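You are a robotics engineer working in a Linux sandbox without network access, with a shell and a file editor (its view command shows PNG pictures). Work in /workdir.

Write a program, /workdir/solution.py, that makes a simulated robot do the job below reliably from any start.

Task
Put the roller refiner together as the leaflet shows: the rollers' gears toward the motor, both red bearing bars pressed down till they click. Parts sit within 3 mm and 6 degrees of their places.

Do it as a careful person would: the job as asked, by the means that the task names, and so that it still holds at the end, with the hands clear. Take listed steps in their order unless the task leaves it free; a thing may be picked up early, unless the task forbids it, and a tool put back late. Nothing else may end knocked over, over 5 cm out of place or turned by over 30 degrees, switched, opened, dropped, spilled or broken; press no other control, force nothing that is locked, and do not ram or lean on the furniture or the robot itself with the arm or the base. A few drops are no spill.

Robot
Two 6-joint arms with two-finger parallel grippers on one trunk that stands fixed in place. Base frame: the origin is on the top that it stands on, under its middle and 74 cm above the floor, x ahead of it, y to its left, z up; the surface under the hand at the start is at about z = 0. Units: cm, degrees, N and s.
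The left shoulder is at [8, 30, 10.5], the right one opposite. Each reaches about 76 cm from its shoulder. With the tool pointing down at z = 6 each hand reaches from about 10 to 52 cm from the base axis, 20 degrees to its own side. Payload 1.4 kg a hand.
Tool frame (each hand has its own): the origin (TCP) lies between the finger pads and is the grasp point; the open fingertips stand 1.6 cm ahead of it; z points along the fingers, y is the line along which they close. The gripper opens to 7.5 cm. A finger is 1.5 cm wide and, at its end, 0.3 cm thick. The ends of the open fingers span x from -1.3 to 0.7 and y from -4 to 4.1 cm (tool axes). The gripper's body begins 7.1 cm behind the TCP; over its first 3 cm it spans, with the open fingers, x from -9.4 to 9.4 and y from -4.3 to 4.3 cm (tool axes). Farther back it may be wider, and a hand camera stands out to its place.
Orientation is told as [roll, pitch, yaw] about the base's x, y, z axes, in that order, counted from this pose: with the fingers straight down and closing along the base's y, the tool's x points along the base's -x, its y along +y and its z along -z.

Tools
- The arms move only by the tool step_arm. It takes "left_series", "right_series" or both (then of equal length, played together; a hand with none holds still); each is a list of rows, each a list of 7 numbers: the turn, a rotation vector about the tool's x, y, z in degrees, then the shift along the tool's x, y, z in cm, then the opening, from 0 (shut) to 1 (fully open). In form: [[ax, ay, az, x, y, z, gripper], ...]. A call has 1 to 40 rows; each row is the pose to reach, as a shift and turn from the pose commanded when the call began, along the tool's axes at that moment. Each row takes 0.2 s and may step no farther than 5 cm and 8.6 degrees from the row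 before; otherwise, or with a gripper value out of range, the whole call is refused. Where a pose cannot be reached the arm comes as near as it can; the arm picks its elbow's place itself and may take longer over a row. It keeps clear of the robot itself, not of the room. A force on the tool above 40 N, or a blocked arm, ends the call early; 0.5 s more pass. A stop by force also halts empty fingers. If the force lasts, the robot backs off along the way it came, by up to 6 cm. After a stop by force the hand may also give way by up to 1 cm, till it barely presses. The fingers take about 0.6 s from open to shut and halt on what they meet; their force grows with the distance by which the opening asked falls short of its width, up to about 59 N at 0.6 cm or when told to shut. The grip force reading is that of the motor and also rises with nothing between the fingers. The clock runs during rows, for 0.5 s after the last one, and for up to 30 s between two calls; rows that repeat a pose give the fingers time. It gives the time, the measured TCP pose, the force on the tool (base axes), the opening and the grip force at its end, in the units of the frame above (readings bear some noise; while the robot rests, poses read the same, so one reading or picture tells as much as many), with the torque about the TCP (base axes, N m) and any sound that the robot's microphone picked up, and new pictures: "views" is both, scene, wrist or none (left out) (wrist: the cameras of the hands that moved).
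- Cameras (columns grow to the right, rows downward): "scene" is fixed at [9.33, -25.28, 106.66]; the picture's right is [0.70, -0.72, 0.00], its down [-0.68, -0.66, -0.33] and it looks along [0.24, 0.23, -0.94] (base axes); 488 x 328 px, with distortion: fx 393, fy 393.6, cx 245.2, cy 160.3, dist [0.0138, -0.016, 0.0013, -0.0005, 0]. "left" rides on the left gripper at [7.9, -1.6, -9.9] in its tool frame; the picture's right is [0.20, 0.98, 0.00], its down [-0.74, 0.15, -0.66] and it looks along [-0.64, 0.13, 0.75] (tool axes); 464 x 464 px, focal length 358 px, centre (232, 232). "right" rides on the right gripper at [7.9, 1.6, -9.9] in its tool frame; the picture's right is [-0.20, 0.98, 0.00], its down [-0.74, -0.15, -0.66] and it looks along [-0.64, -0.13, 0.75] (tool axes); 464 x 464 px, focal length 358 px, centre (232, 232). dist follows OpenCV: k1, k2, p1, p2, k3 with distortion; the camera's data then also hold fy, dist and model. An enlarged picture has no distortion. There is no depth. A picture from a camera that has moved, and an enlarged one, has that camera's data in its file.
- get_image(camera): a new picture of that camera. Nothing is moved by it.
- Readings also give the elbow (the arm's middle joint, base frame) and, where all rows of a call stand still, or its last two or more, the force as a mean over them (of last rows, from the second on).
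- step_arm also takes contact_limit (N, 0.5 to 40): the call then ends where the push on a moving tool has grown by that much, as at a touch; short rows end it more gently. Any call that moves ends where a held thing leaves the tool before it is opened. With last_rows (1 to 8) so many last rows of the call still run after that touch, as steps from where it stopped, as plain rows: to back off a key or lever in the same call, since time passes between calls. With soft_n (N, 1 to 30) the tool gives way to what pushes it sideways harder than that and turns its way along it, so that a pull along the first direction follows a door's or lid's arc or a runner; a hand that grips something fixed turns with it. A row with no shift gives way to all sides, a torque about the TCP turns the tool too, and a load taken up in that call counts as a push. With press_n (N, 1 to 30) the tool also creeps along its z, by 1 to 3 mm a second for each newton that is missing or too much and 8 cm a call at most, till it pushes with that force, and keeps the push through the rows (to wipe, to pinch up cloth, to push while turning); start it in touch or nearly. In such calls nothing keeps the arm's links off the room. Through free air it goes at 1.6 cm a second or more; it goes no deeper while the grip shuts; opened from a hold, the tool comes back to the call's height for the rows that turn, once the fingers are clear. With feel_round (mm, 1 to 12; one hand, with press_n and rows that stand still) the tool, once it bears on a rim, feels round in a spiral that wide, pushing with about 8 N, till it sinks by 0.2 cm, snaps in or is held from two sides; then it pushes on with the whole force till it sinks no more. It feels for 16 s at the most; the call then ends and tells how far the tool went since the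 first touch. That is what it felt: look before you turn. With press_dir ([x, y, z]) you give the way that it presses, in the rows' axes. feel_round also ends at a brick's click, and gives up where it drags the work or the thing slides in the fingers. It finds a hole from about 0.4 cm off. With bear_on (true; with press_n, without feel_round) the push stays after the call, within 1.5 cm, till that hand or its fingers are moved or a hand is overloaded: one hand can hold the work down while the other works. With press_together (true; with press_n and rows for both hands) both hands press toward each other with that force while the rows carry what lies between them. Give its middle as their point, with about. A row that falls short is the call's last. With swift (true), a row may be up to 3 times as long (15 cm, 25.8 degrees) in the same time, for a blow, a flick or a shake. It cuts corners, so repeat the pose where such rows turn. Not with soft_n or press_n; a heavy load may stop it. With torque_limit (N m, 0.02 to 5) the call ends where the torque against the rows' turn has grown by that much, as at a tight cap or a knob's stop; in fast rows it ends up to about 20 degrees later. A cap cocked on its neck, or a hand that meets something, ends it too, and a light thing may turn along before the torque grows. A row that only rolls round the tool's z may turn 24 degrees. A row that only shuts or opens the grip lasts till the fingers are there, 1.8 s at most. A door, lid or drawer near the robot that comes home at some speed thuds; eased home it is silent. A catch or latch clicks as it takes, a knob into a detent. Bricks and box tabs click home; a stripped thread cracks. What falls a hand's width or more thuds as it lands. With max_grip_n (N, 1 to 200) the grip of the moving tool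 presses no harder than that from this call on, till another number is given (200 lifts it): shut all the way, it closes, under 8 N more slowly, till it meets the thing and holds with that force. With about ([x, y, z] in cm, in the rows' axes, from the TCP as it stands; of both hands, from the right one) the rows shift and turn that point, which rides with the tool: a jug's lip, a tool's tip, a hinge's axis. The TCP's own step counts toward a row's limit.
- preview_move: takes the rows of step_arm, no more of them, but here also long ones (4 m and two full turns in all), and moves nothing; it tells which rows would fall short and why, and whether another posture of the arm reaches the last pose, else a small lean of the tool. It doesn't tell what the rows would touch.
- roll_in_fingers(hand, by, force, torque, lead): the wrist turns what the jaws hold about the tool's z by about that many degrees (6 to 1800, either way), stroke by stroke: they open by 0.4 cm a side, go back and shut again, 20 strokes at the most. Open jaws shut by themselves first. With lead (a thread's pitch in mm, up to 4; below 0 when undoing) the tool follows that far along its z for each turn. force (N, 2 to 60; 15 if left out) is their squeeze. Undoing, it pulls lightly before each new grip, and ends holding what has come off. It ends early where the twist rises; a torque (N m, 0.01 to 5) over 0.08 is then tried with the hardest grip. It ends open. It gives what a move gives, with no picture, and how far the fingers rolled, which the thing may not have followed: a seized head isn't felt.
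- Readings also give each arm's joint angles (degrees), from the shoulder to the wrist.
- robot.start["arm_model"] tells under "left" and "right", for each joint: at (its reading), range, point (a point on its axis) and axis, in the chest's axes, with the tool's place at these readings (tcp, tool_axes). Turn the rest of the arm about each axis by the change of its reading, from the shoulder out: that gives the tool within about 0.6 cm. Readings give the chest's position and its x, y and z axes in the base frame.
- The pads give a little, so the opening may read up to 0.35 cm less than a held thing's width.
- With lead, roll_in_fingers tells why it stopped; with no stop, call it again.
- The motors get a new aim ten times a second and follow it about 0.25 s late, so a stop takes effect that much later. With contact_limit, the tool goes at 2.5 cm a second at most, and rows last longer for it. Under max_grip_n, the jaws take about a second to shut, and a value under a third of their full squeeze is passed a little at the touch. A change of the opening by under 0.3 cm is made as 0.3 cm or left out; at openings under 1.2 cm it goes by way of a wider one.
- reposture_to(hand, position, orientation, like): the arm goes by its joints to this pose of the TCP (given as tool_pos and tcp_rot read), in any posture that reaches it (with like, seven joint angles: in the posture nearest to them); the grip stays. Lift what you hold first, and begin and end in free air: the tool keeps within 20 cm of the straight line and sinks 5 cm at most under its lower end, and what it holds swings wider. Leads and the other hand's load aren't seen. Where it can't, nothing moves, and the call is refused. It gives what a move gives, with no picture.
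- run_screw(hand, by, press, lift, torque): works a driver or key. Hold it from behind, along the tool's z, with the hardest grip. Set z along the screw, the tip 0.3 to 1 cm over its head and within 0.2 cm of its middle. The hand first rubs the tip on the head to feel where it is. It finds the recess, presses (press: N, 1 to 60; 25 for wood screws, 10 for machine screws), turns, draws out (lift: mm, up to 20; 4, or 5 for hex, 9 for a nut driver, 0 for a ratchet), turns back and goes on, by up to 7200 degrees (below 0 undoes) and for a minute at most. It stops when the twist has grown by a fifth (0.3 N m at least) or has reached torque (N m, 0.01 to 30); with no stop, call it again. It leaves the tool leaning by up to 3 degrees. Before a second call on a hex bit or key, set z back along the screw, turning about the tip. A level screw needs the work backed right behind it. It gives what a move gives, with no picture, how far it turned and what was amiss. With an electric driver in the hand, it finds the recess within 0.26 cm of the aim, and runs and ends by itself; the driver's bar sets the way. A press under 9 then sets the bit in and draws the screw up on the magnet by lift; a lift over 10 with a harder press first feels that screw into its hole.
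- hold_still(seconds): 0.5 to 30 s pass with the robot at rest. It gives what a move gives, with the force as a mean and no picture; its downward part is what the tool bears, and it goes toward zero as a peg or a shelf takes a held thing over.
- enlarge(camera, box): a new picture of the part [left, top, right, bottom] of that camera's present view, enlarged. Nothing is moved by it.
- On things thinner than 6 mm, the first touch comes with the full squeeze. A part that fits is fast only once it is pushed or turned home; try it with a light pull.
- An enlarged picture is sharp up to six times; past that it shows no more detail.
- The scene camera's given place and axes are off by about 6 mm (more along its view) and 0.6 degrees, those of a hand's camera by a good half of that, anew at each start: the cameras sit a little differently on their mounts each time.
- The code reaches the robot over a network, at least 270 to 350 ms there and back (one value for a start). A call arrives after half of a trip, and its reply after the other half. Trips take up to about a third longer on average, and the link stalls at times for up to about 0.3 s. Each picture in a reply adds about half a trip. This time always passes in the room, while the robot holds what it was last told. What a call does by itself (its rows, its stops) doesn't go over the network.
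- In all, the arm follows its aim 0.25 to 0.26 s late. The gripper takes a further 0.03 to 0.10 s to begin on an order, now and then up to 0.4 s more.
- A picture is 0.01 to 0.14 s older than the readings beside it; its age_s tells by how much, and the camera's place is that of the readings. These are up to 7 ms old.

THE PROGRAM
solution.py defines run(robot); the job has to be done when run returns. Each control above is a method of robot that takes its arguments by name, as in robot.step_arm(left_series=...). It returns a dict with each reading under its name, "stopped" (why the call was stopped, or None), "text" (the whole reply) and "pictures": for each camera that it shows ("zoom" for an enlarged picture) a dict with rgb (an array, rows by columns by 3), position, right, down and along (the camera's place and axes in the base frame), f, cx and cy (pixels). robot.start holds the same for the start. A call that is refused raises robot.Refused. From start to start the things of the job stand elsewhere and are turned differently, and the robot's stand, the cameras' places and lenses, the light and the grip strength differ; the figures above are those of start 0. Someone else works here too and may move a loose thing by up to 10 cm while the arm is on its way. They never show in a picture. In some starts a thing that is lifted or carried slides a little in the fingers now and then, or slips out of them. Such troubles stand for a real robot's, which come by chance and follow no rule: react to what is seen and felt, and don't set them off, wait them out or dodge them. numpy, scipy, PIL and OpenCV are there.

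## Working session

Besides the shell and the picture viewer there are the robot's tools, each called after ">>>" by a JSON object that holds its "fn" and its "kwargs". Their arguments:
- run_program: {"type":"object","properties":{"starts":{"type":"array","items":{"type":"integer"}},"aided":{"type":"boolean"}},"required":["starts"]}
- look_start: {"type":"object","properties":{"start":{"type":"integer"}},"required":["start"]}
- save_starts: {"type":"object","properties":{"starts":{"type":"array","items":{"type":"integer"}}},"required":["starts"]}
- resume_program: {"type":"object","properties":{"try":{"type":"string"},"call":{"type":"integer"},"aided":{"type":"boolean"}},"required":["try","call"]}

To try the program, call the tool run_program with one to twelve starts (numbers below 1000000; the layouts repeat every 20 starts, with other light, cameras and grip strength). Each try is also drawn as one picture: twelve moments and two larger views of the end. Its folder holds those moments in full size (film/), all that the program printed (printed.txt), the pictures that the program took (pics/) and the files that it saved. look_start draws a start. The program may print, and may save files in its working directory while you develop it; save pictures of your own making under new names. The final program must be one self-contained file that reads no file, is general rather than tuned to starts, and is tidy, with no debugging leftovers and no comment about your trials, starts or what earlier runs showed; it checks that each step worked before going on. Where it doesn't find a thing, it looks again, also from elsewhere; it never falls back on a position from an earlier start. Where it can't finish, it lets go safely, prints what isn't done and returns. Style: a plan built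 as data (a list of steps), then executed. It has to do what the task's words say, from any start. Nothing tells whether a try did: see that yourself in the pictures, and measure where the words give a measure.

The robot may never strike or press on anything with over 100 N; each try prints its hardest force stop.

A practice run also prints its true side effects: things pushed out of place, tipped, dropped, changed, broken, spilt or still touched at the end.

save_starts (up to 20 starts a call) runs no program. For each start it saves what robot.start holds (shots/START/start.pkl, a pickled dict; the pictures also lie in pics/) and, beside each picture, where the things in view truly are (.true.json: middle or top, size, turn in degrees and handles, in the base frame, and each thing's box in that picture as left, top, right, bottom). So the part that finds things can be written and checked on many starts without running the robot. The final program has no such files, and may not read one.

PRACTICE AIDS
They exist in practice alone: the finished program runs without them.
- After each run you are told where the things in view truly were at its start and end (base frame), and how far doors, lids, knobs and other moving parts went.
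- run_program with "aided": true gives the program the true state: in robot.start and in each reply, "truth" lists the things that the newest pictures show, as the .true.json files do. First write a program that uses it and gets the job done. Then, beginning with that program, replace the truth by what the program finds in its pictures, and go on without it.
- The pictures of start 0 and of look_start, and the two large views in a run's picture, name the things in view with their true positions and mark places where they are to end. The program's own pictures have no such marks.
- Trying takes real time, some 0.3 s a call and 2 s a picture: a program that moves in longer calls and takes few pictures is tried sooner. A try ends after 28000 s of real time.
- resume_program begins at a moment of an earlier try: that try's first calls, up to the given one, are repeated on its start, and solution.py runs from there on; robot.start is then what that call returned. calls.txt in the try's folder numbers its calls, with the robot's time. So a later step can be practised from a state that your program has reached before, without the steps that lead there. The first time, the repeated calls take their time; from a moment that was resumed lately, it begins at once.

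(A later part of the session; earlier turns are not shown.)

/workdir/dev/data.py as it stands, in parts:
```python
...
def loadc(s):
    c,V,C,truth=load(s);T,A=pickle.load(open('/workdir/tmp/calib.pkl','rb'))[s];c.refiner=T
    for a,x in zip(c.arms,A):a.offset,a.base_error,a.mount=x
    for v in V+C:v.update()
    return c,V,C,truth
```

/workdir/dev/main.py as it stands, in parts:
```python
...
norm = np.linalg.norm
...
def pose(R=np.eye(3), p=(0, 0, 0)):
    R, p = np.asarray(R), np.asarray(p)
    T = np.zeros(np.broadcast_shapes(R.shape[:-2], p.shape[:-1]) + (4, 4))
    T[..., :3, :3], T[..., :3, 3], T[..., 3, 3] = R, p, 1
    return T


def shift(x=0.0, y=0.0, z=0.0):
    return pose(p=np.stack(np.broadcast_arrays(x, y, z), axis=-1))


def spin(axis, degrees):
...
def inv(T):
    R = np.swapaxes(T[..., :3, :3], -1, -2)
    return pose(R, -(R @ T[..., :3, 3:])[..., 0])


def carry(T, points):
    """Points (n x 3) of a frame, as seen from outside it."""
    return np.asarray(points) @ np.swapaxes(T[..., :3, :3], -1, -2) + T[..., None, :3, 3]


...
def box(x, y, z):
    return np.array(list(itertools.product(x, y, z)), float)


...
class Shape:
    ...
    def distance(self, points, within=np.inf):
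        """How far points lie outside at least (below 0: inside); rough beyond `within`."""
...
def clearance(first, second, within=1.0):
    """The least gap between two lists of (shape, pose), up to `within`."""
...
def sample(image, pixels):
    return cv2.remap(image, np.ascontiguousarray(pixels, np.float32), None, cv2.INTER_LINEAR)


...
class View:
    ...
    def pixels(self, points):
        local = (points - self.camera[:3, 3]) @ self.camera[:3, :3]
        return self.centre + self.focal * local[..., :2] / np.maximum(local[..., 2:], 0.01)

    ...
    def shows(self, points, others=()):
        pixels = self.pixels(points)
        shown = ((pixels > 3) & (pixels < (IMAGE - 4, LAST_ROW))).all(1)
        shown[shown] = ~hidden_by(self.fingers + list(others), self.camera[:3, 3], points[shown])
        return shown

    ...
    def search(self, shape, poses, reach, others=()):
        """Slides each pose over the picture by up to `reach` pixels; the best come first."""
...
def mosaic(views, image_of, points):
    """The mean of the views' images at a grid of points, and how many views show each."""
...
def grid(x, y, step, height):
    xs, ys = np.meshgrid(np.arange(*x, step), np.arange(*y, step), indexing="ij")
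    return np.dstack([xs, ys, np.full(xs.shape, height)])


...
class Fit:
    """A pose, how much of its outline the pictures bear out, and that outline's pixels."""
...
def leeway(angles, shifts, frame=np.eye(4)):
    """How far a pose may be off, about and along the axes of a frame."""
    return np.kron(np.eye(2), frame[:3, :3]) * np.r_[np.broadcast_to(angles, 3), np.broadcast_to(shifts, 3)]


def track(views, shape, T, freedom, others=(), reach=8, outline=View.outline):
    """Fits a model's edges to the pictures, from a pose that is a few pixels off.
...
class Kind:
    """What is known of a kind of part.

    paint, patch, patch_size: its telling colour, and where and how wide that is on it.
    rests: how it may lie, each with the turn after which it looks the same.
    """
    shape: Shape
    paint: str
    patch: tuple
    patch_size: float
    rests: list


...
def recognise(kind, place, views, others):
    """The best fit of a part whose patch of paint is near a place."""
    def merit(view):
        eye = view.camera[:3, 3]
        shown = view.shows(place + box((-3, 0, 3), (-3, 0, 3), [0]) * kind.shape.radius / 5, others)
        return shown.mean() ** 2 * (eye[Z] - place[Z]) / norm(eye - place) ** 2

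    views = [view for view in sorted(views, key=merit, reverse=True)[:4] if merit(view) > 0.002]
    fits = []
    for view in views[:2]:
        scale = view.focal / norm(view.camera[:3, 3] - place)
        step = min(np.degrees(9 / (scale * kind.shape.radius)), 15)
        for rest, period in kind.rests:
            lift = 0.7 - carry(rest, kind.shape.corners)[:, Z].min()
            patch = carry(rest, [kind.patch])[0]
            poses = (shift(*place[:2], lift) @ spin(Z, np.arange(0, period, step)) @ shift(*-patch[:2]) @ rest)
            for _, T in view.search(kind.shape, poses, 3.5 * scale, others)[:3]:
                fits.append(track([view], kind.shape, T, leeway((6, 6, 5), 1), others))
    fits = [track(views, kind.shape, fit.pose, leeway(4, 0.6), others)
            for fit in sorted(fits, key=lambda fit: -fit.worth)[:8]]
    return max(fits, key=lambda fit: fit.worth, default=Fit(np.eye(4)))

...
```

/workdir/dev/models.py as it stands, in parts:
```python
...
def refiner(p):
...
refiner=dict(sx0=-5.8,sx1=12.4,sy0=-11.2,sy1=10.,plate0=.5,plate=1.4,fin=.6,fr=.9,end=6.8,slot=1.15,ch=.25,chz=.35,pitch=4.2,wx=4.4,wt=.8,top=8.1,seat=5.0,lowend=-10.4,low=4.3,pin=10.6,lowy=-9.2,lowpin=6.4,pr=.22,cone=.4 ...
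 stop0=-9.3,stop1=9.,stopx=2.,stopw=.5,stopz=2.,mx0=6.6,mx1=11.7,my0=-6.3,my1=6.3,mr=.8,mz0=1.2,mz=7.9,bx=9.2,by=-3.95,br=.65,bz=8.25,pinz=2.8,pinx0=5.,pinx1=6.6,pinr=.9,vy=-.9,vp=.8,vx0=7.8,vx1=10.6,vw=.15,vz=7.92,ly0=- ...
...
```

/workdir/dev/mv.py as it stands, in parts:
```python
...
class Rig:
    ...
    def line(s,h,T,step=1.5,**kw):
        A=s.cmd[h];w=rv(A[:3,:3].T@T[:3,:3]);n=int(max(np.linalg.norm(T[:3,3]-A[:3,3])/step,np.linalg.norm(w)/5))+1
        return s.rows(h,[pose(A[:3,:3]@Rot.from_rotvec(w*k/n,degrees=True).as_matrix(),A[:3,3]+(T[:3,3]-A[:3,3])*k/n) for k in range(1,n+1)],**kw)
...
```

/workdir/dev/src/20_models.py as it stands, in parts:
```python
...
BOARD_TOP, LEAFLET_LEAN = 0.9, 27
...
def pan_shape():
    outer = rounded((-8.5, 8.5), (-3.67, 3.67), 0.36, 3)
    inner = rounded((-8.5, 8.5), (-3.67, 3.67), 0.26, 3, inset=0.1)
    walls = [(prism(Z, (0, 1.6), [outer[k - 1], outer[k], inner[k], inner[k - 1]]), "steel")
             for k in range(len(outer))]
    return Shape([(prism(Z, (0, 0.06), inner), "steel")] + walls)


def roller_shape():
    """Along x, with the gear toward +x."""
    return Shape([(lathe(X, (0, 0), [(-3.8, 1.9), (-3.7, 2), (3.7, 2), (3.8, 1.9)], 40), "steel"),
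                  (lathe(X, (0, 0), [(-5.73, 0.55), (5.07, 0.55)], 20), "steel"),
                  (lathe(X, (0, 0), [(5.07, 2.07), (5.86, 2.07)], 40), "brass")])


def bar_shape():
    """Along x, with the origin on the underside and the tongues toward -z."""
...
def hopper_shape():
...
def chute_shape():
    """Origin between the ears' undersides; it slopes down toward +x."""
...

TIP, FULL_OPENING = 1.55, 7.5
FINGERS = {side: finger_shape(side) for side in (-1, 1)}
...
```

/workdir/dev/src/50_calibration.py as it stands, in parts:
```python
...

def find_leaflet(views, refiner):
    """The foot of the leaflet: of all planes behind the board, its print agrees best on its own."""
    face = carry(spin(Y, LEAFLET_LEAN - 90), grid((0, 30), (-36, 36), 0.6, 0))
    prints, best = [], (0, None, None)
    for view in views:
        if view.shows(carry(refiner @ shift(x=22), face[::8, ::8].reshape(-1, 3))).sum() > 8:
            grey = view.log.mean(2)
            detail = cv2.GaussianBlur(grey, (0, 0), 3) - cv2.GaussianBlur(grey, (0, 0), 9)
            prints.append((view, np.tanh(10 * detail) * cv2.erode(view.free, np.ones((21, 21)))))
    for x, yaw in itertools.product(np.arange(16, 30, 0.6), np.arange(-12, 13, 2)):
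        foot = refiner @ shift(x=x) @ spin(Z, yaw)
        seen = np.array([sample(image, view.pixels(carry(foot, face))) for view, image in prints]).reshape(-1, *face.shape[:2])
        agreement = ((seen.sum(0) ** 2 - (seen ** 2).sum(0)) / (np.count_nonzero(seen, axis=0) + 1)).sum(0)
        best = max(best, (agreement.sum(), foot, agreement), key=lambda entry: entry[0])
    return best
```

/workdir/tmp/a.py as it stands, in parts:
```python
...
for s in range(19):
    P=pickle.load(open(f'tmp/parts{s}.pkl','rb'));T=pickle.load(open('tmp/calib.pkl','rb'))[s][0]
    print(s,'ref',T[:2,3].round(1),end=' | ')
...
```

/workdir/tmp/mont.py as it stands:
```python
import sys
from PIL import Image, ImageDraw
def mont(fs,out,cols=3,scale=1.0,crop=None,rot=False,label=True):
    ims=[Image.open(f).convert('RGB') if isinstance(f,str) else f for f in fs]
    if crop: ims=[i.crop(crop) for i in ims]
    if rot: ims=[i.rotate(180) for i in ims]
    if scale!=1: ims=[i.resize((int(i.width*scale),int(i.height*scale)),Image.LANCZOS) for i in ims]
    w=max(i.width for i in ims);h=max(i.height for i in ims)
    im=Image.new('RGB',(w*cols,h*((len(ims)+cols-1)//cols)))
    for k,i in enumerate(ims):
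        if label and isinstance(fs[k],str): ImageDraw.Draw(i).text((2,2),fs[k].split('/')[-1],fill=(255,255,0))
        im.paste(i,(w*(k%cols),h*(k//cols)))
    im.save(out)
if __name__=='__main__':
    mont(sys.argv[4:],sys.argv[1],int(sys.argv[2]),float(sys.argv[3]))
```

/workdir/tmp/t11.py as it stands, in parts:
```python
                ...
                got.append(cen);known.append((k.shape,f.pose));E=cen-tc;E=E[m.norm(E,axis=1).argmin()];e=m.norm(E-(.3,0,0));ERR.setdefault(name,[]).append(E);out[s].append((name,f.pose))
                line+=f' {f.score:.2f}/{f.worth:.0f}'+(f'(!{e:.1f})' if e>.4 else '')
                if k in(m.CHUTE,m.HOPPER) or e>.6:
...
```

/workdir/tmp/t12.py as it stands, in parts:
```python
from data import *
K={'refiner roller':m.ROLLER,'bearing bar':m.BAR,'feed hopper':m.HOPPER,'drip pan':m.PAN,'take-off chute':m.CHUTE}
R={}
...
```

```bash
cd /workdir
python3 - <<'E'
p='dev/src/50_calibration.py';s=open(p).read()
s=s[:s.index('def find_leaflet')]+'''def find_leaflet(views, refiner):
    """The middle of the leaflet's foot, or None: only on its own plane do the views of its print agree."""
    face = carry(spin(Y, LEAFLET_LEAN - 90), grid((0, 30), (-36, 36), 0.6, 0))
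    prints, best, found = [], 300, None
    for view in views:
        grey = view.log.mean(2)
        detail = cv2.GaussianBlur(grey, (0, 0), 3) - cv2.GaussianBlur(grey, (0, 0), 9)
        prints.append((view, np.tanh(10 * detail) * cv2.erode(view.free, np.ones((21, 21)))))
    for x, yaw in itertools.product(np.arange(16, 30, 0.6), np.arange(-12, 13, 2)):
        foot = refiner @ shift(x=x) @ spin(Z, yaw)
        seen = np.array([sample(image, view.pixels(carry(foot, face))) for view, image in prints])
        agreement = (seen.sum(0) ** 2 - (seen ** 2).sum(0)) / (np.count_nonzero(seen, axis=0) + 1)
        windows = np.convolve(agreement.sum(0), np.ones(70), "same")
        if windows.max() > best:
            best, found = windows.max(), foot @ shift(y=face[0, windows.argmax(), Y])
    return found
'''
open(p,'w').write(s)
E
cat > dev/src/55_parts.py <<'E'


# ------------------------------------------------------------------- parts

@dataclass(eq=False)
class Grip:
    """The tool's pose in a part's frame, the width between the pads, and how much it is shunned."""
    tool: np.ndarray
    width: float
    cost: float = 0.0


def grips(width, closing, approach, points, cost=0.0, pitches=(-35, -20, 0, 20, 35)):
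    """Grips whose pads meet the part at (x, y, z, extra cost), leaning about the closing line."""
    axes = [np.c_[np.cross(y, approach), y, approach] for y in (np.array(closing), -np.array(closing))]
    return [Grip(pose(R, point) @ spin(Y, pitch) @ shift(z=PAD - TIP), width, cost + extra)
            for *point, extra in points for R in axes for pitch in pitches]


@dataclass(eq=False)
class Kind:
    """What is known of a kind of part.

    paint, patch, patch_size: its telling colour, and where and how wide that is on it.
    rests: how it may lie, each with the turn after which it looks the same.
    alike: the turns that leave it as it is.
    gates: the heights over its seat at which it is about to enter something.
    """
    name: str
    shape: Shape
    paint: str
    patch: tuple
    patch_size: float
    rests: list
    alike: np.ndarray
    gates: tuple
    grips: list


ALONG_X, ALONG_Y, ALONG_Z, FROM_ABOVE = (1, 0, 0), (0, 1, 0), (0, 0, 1), (0, 0, -1)
END_FOR_END = spin(Z, np.array([0, 180]))
PAN = Kind(
    "pan", pan_shape(), "steel", (0, 0, 0.8), 8, [(np.eye(4), 180)], END_FOR_END, (7.3, 2.5),
    grips(0.1, ALONG_X, FROM_ABOVE, [(8.45, y, 1.2, abs(y) / 3) for y in (0, -1.5, 1.5)])
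    + grips(0.1, ALONG_Y, FROM_ABOVE, [(x, 3.62, 1, 1) for x in (0, -4, 4)]))
ROLLER = Kind(
    "roller", roller_shape(), "brass", (5.5, 0, 0), 3, [(np.eye(4), 360)],
    spin(X, np.arange(0, 360, 7.5)), (4.8, 3.3),
    grips(4, ALONG_Y, FROM_ABOVE, [(x, 0, 0, abs(x - 0.4) / 2) for x in (0.4, -0.6, 1.4)]))
BAR = Kind(
    "bar", bar_shape(), "red", (0, 0, 0.3), 10,
    [(spin(X, 90), 360), (np.eye(4), 180), (spin(X, 180), 180)], END_FOR_END, (3.1,),
    grips(1.2, ALONG_Y, FROM_ABOVE, [(x, 0, 0.6, abs(x)) for x in (0, -1.2, 1.2)])
    + grips(1.1, ALONG_Z, ALONG_Y, [(x, -0.2, 0.55, abs(x) / 8) for x in (-2.05, 2.05, -5.8, 5.8)])
    + grips(1.2, ALONG_Y, ALONG_Z, [(x, 0, 0.45, 1) for x in (-2.05, 2.05, -5.8, 5.8)]))
HOPPER = Kind(
    "hopper", hopper_shape(), "blue", (0, 0, 2.2), 6,
    [(np.eye(4), 180), (spin(Y, 63), 360), (spin(Y, 180), 180), (spin(X, 80), 360)], END_FOR_END, (2.0,),
    grips(5.4, ALONG_X, FROM_ABOVE, [(0, y, 3.4, abs(y) / 2) for y in (0, -1.2, 1.2)])
    + grips(0.3, ALONG_Y, FROM_ABOVE, [(x, 3.35, 3.6, 1.5) for x in (0, -1.2, 1.2)],
            pitches=(-50, -35, -20, 0, 20, 35, 50))
    + grips(0.3, ALONG_X, FROM_ABOVE, [(2.55, y, 3.5, 1.5) for y in (0, -1.8, 1.8)])
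    + grips(7, ALONG_Y, ALONG_X, [(-1.7, 0, 3.2, 2)], pitches=np.arange(-75, 76, 15))
    + grips(5.4, ALONG_X, ALONG_Y, [(0, -2.2, 3.4, 2)]))
CHUTE = Kind(
    "chute", chute_shape(), "steel", (0.3, 0, 0.7), 6,
    [(spin(Y, -21), 360), (np.eye(4), 360), (spin(Y, 137), 360), (spin(Y, 180), 360)],
    np.eye(4)[None], (2.3,),
    grips(0.2, ALONG_Y, FROM_ABOVE, [(x, y, z, extra) for y in (-3.65, 3.65) for x, z, extra in
                                     ((-1.3, 2.1, 0.3), (1.6, 1.3, 0), (0.3, 2.3, 0.6), (2.3, 0.6, 0.3))],
          pitches=(-50, -35, -20, 0, 20, 35, 50)))


@dataclass(eq=False)
class Part:
    """One part. Its pose is None while it is lost or in a hand; its seat is set once it sits."""
    kind: Kind
    pose: np.ndarray = None
    seat: np.ndarray = None


def patches(kind, views, points, taken):
    """The places on a grid that have the most of a kind's paint around them, one by one."""
    paint, count = mosaic(views, lambda view: view.paint(kind.paint), points)
    paint *= np.minimum(count, 1)
    for shape, T in taken:
        paint[shape.distance(carry(inv(T), points), 1) < 0.7] = 0
    step = points[1, 0, X] - points[0, 0, X]
    amount = cv2.GaussianBlur(paint, (0, 0), 0.35 * kind.patch_size / step)
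    while amount.max() > 0.04:
        place = points[np.unravel_index(amount.argmax(), amount.shape)]
        amount[norm(points - place, axis=-1) < 1.5 + 0.5 * kind.patch_size] = 0
        yield place


def recognise(kind, place, views, others):
    """The best fit of a part whose patch of paint is near a place."""
    def merit(view):
        eye = view.camera[:3, 3]
        shown = view.shows(place + box((-3, 0, 3), (-3, 0, 3), [0]) * kind.shape.radius / 5, others)
        return shown.mean() ** 2 * (eye[Z] - place[Z]) / norm(eye - place) ** 2

    views = [view for view in sorted(views, key=merit, reverse=True)[:4] if merit(view) > 0.002]
    fits = []
    for view in views[:2]:
        scale = view.focal / norm(view.camera[:3, 3] - place)
        step = min(np.degrees(9 / (scale * kind.shape.radius)), 15)
        for rest, period in kind.rests:
            lift = 0.7 - carry(rest, kind.shape.corners)[:, Z].min()
            patch = carry(rest, [kind.patch])[0]
            poses = (shift(*place[:2], lift) @ spin(Z, np.arange(0, period, step)) @ shift(*-patch[:2]) @ rest)
            for _, T in view.search(kind.shape, poses, 3.5 * scale, others)[:3]:
                fits.append(track([view], kind.shape, T, leeway((6, 6, 5), 1), others))
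    fits = [track(views, kind.shape, fit.pose, leeway(4, 0.6), others)
            for fit in sorted(fits, key=lambda fit: -fit.worth)[:8]]
    fits = [fit for fit in fits if clearance([(kind.shape, fit.pose)], others) > -0.3 or True]
    return max(fits, key=lambda fit: fit.worth, default=Fit(np.eye(4)))
E
sed -i 's/^TIP, FULL_OPENING = 1.55, 7.5/TIP, PAD, FULL_OPENING = 1.55, 0.5, 7.5/' dev/src/20_models.py
cat > tmp/t17.py <<'E'
from data import *
import itertools
K=[('refiner roller',m.ROLLER)]*3+[('bearing bar',m.BAR)]*2+[('feed hopper',m.HOPPER),('drip pan',m.PAN),('take-off chute',m.CHUTE)]
for s in map(int,sys.argv[1:]):
    c,V,C,truth=loadc(s);V=V+C;known=[];t=time.time();line=f'{s}:';out=[]
    fixed=[(m.REFINER,c.refiner),(m.BOARD,c.refiner),(m.MOUNTS,np.eye(4)),(m.POLE,np.eye(4))]
    for name,k in K:
        tc=np.array([x['centre'] for x in truth if x['name']==name])
        G=m.grid((0,c.refiner[0,3]+22),(-70,48),.5,4 if k is m.ROLLER else 1.8);best=m.Fit(None);line+=' | '+k.name
        for p in itertools.islice(m.patches(k,V,G,known+fixed[2:]),8):
            f=m.recognise(k,p,V,fixed+known)
            e=m.norm(m.carry(f.pose,[k.shape.middle])[0]-tc,axis=1).min()
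            line+=f' {f.score:.2f}/{f.worth:.0f}'+(f'(!{e:.1f})' if e>.9 else '')
            best=max(best,f,key=lambda f:f.worth)
            if best.worth>10:break
        known.append((k.shape,best.pose));out.append((name,best.pose))
    print(line,round(time.time()-t),flush=True)
    pickle.dump(out,open(f'tmp/parts{s}.pkl','wb'))
E
./py tmp/t17.py 0 1 2 3 4 5 6 7 8 9 > tmp/o1.txt & sleep 1; ./py tmp/t17.py 10 11 12 13 14 15 16 17 18 > tmp/o2.txt; wait; cat tmp/o1.txt tmp/o2.txt
```

```text
0: | roller 0.48/16 | roller 0.50/17 | roller 0.49/17 | bar 0.52/21 | bar 0.60/27 | hopper 0.34/14 | pan 0.00/-inf(!38.1) 0.27/12 | chute 0.00/-inf(!63.0) 0.00/-inf(!63.0) 0.32/3(!90.0) 0.41/12 8
1: | roller 0.53/17(!0.9) | roller 0.51/19 | roller 0.52/18 | bar 0.58/21 | bar 0.54/19 | hopper 0.56/24 | pan 0.26/12 | chute 0.11/1(!71.8) 0.42/14 8
2: | roller 0.48/18 | roller 0.49/16 | roller 0.52/17 | bar 0.46/17 | bar 0.55/24 | hopper 0.41/21 | pan 0.27/11 | chute 0.36/11 8
3: | roller 0.42/16 | roller 0.48/18 | roller 0.40/13 | bar 0.54/19 | bar 0.55/23 | hopper 0.40/20 | pan 0.27/11 | chute 0.12/1(!64.0) 0.16/3(!57.2) 0.34/12 10
4: | roller 0.44/15 | roller 0.46/16 | roller 0.48/17 | bar 0.58/22 | bar 0.45/16 | hopper 0.35/15 | pan 0.26/11 | chute 0.18/2(!59.9) 0.13/1(!66.0) 0.38/15 10
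5: | roller 0.45/16 | roller 0.41/14 | roller 0.41/13 | bar 0.52/20 | bar 0.43/14 | hopper 0.36/15 | pan 0.23/9 0.16/4 0.09/-1(!63.7) 0.16/5(!1.8) 0.06/-1(!22.5) 0.10/-0(!72.1) 0.24/7(!97.0) 0.09/-0(!27.9) | chute 0.37/13 10
6: | roller 0.51/18 | roller 0.50/17 | roller 0.49/17 | bar 0.53/23 | bar 0.60/21 | hopper 0.36/16 | pan 0.31/13 | chute 0.12/1(!58.8) 0.13/1(!64.7) 0.37/12 11
7: | roller 0.45/15 | roller 0.45/15 | roller 0.40/14 | bar 0.45/16 | bar 0.43/15 | hopper 0.35/16 | pan 0.25/8 0.20/6 0.11/1(!62.1) 0.11/1(!8.0) 0.20/3(!89.1) 0.08/-1(!7.2) 0.17/4(!3.1) 0.10/-0(!10.8) | chute 0.09/-0(!65.3) 0.38/13 13
8: | roller 0.45/15 | roller 0.48/17 | roller 0.44/15 | bar 0.53/20 | bar 0.51/20 | hopper 0.31/12 | pan 0.29/12 | chute 0.21/3(!57.2) 0.37/12 9
9: | roller 0.51/16(!1.2) | roller 0.47/17 | roller 0.45/15(!1.0) | bar 0.55/23 | bar 0.42/13(!1.2) | hopper 0.38/18 | pan 0.28/8(!1.4) 0.33/13 | chute 0.42/14 8
10: | roller 0.49/17 | roller 0.45/15 | roller 0.43/14 | bar 0.52/20 | bar 0.52/21 | hopper 0.38/20 | pan 0.27/11 | chute 0.12/1(!58.8) 0.34/13 9
11: | roller 0.49/17 | roller 0.52/18 | roller 0.49/17 | bar 0.54/21 | bar 0.60/20 | hopper 0.33/14 | pan 0.30/14 | chute 0.00/-inf(!59.2) 0.13/1(!69.3) 0.14/2(!63.0) 0.00/-inf(!59.2) 0.34/11 10
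12: | roller 0.43/15 | roller 0.46/16 | roller 0.48/17 | bar 0.58/20 | bar 0.36/9 0.41/13 | hopper 0.36/17 | pan 0.30/13 | chute 0.11/0(!60.5) 0.37/12 10
13: | roller 0.43/15 | roller 0.44/14 | roller 0.46/15 | bar 0.61/25 | bar 0.39/10 | hopper 0.36/17 | pan 0.32/12 | chute 0.15/2(!62.1) 0.19/3(!62.5) 0.37/13 10
14: | roller 0.41/14 | roller 0.47/17 | roller 0.51/19 | bar 0.55/20 | bar 0.42/15 | hopper 0.36/16 | pan 0.20/8 0.20/8 0.11/1(!6.8) 0.15/3(!66.1) 0.23/4(!47.7) 0.16/4(!60.6) 0.15/3(!60.5) 0.12/2(!55.4) | chute 0.12/1(!62.5) 0.18/2(!112.0) 0.15/3(!73.2) 0.44/15 14
15: | roller 0.52/19 | roller 0.52/19 | roller 0.50/18 | bar 0.60/12 | bar 0.61/25 | hopper 0.35/16 | pan 0.30/14 | chute 0.37/14 7
16: | roller 0.50/17 | roller 0.47/16 | roller 0.47/16 | bar 0.52/21 | bar 0.44/15 | hopper 0.40/18 | pan 0.32/16 | chute 0.38/12 8
17: | roller 0.50/18 | roller 0.49/15 | roller 0.49/18 | bar 0.51/18 | bar 0.60/26 | hopper 0.32/13 | pan 0.30/11(!1.1) | chute 0.18/2(!62.9) 0.12/1(!72.3) 0.30/9 0.21/5(!61.1) 0.29/8(!2.1) 0.29/9 0.20/4(!72.8) 0.13/1(!25.8) 18
18: | roller 0.48/18 | roller 0.45/14 | roller 0.42/14 | bar 0.60/24 | bar 0.48/16 | hopper 0.37/17 | pan 0.28/12 | chute 0.00/-inf(!51.8) 0.15/2(!58.5) 0.22/5(!67.2) 0.36/13 11
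```

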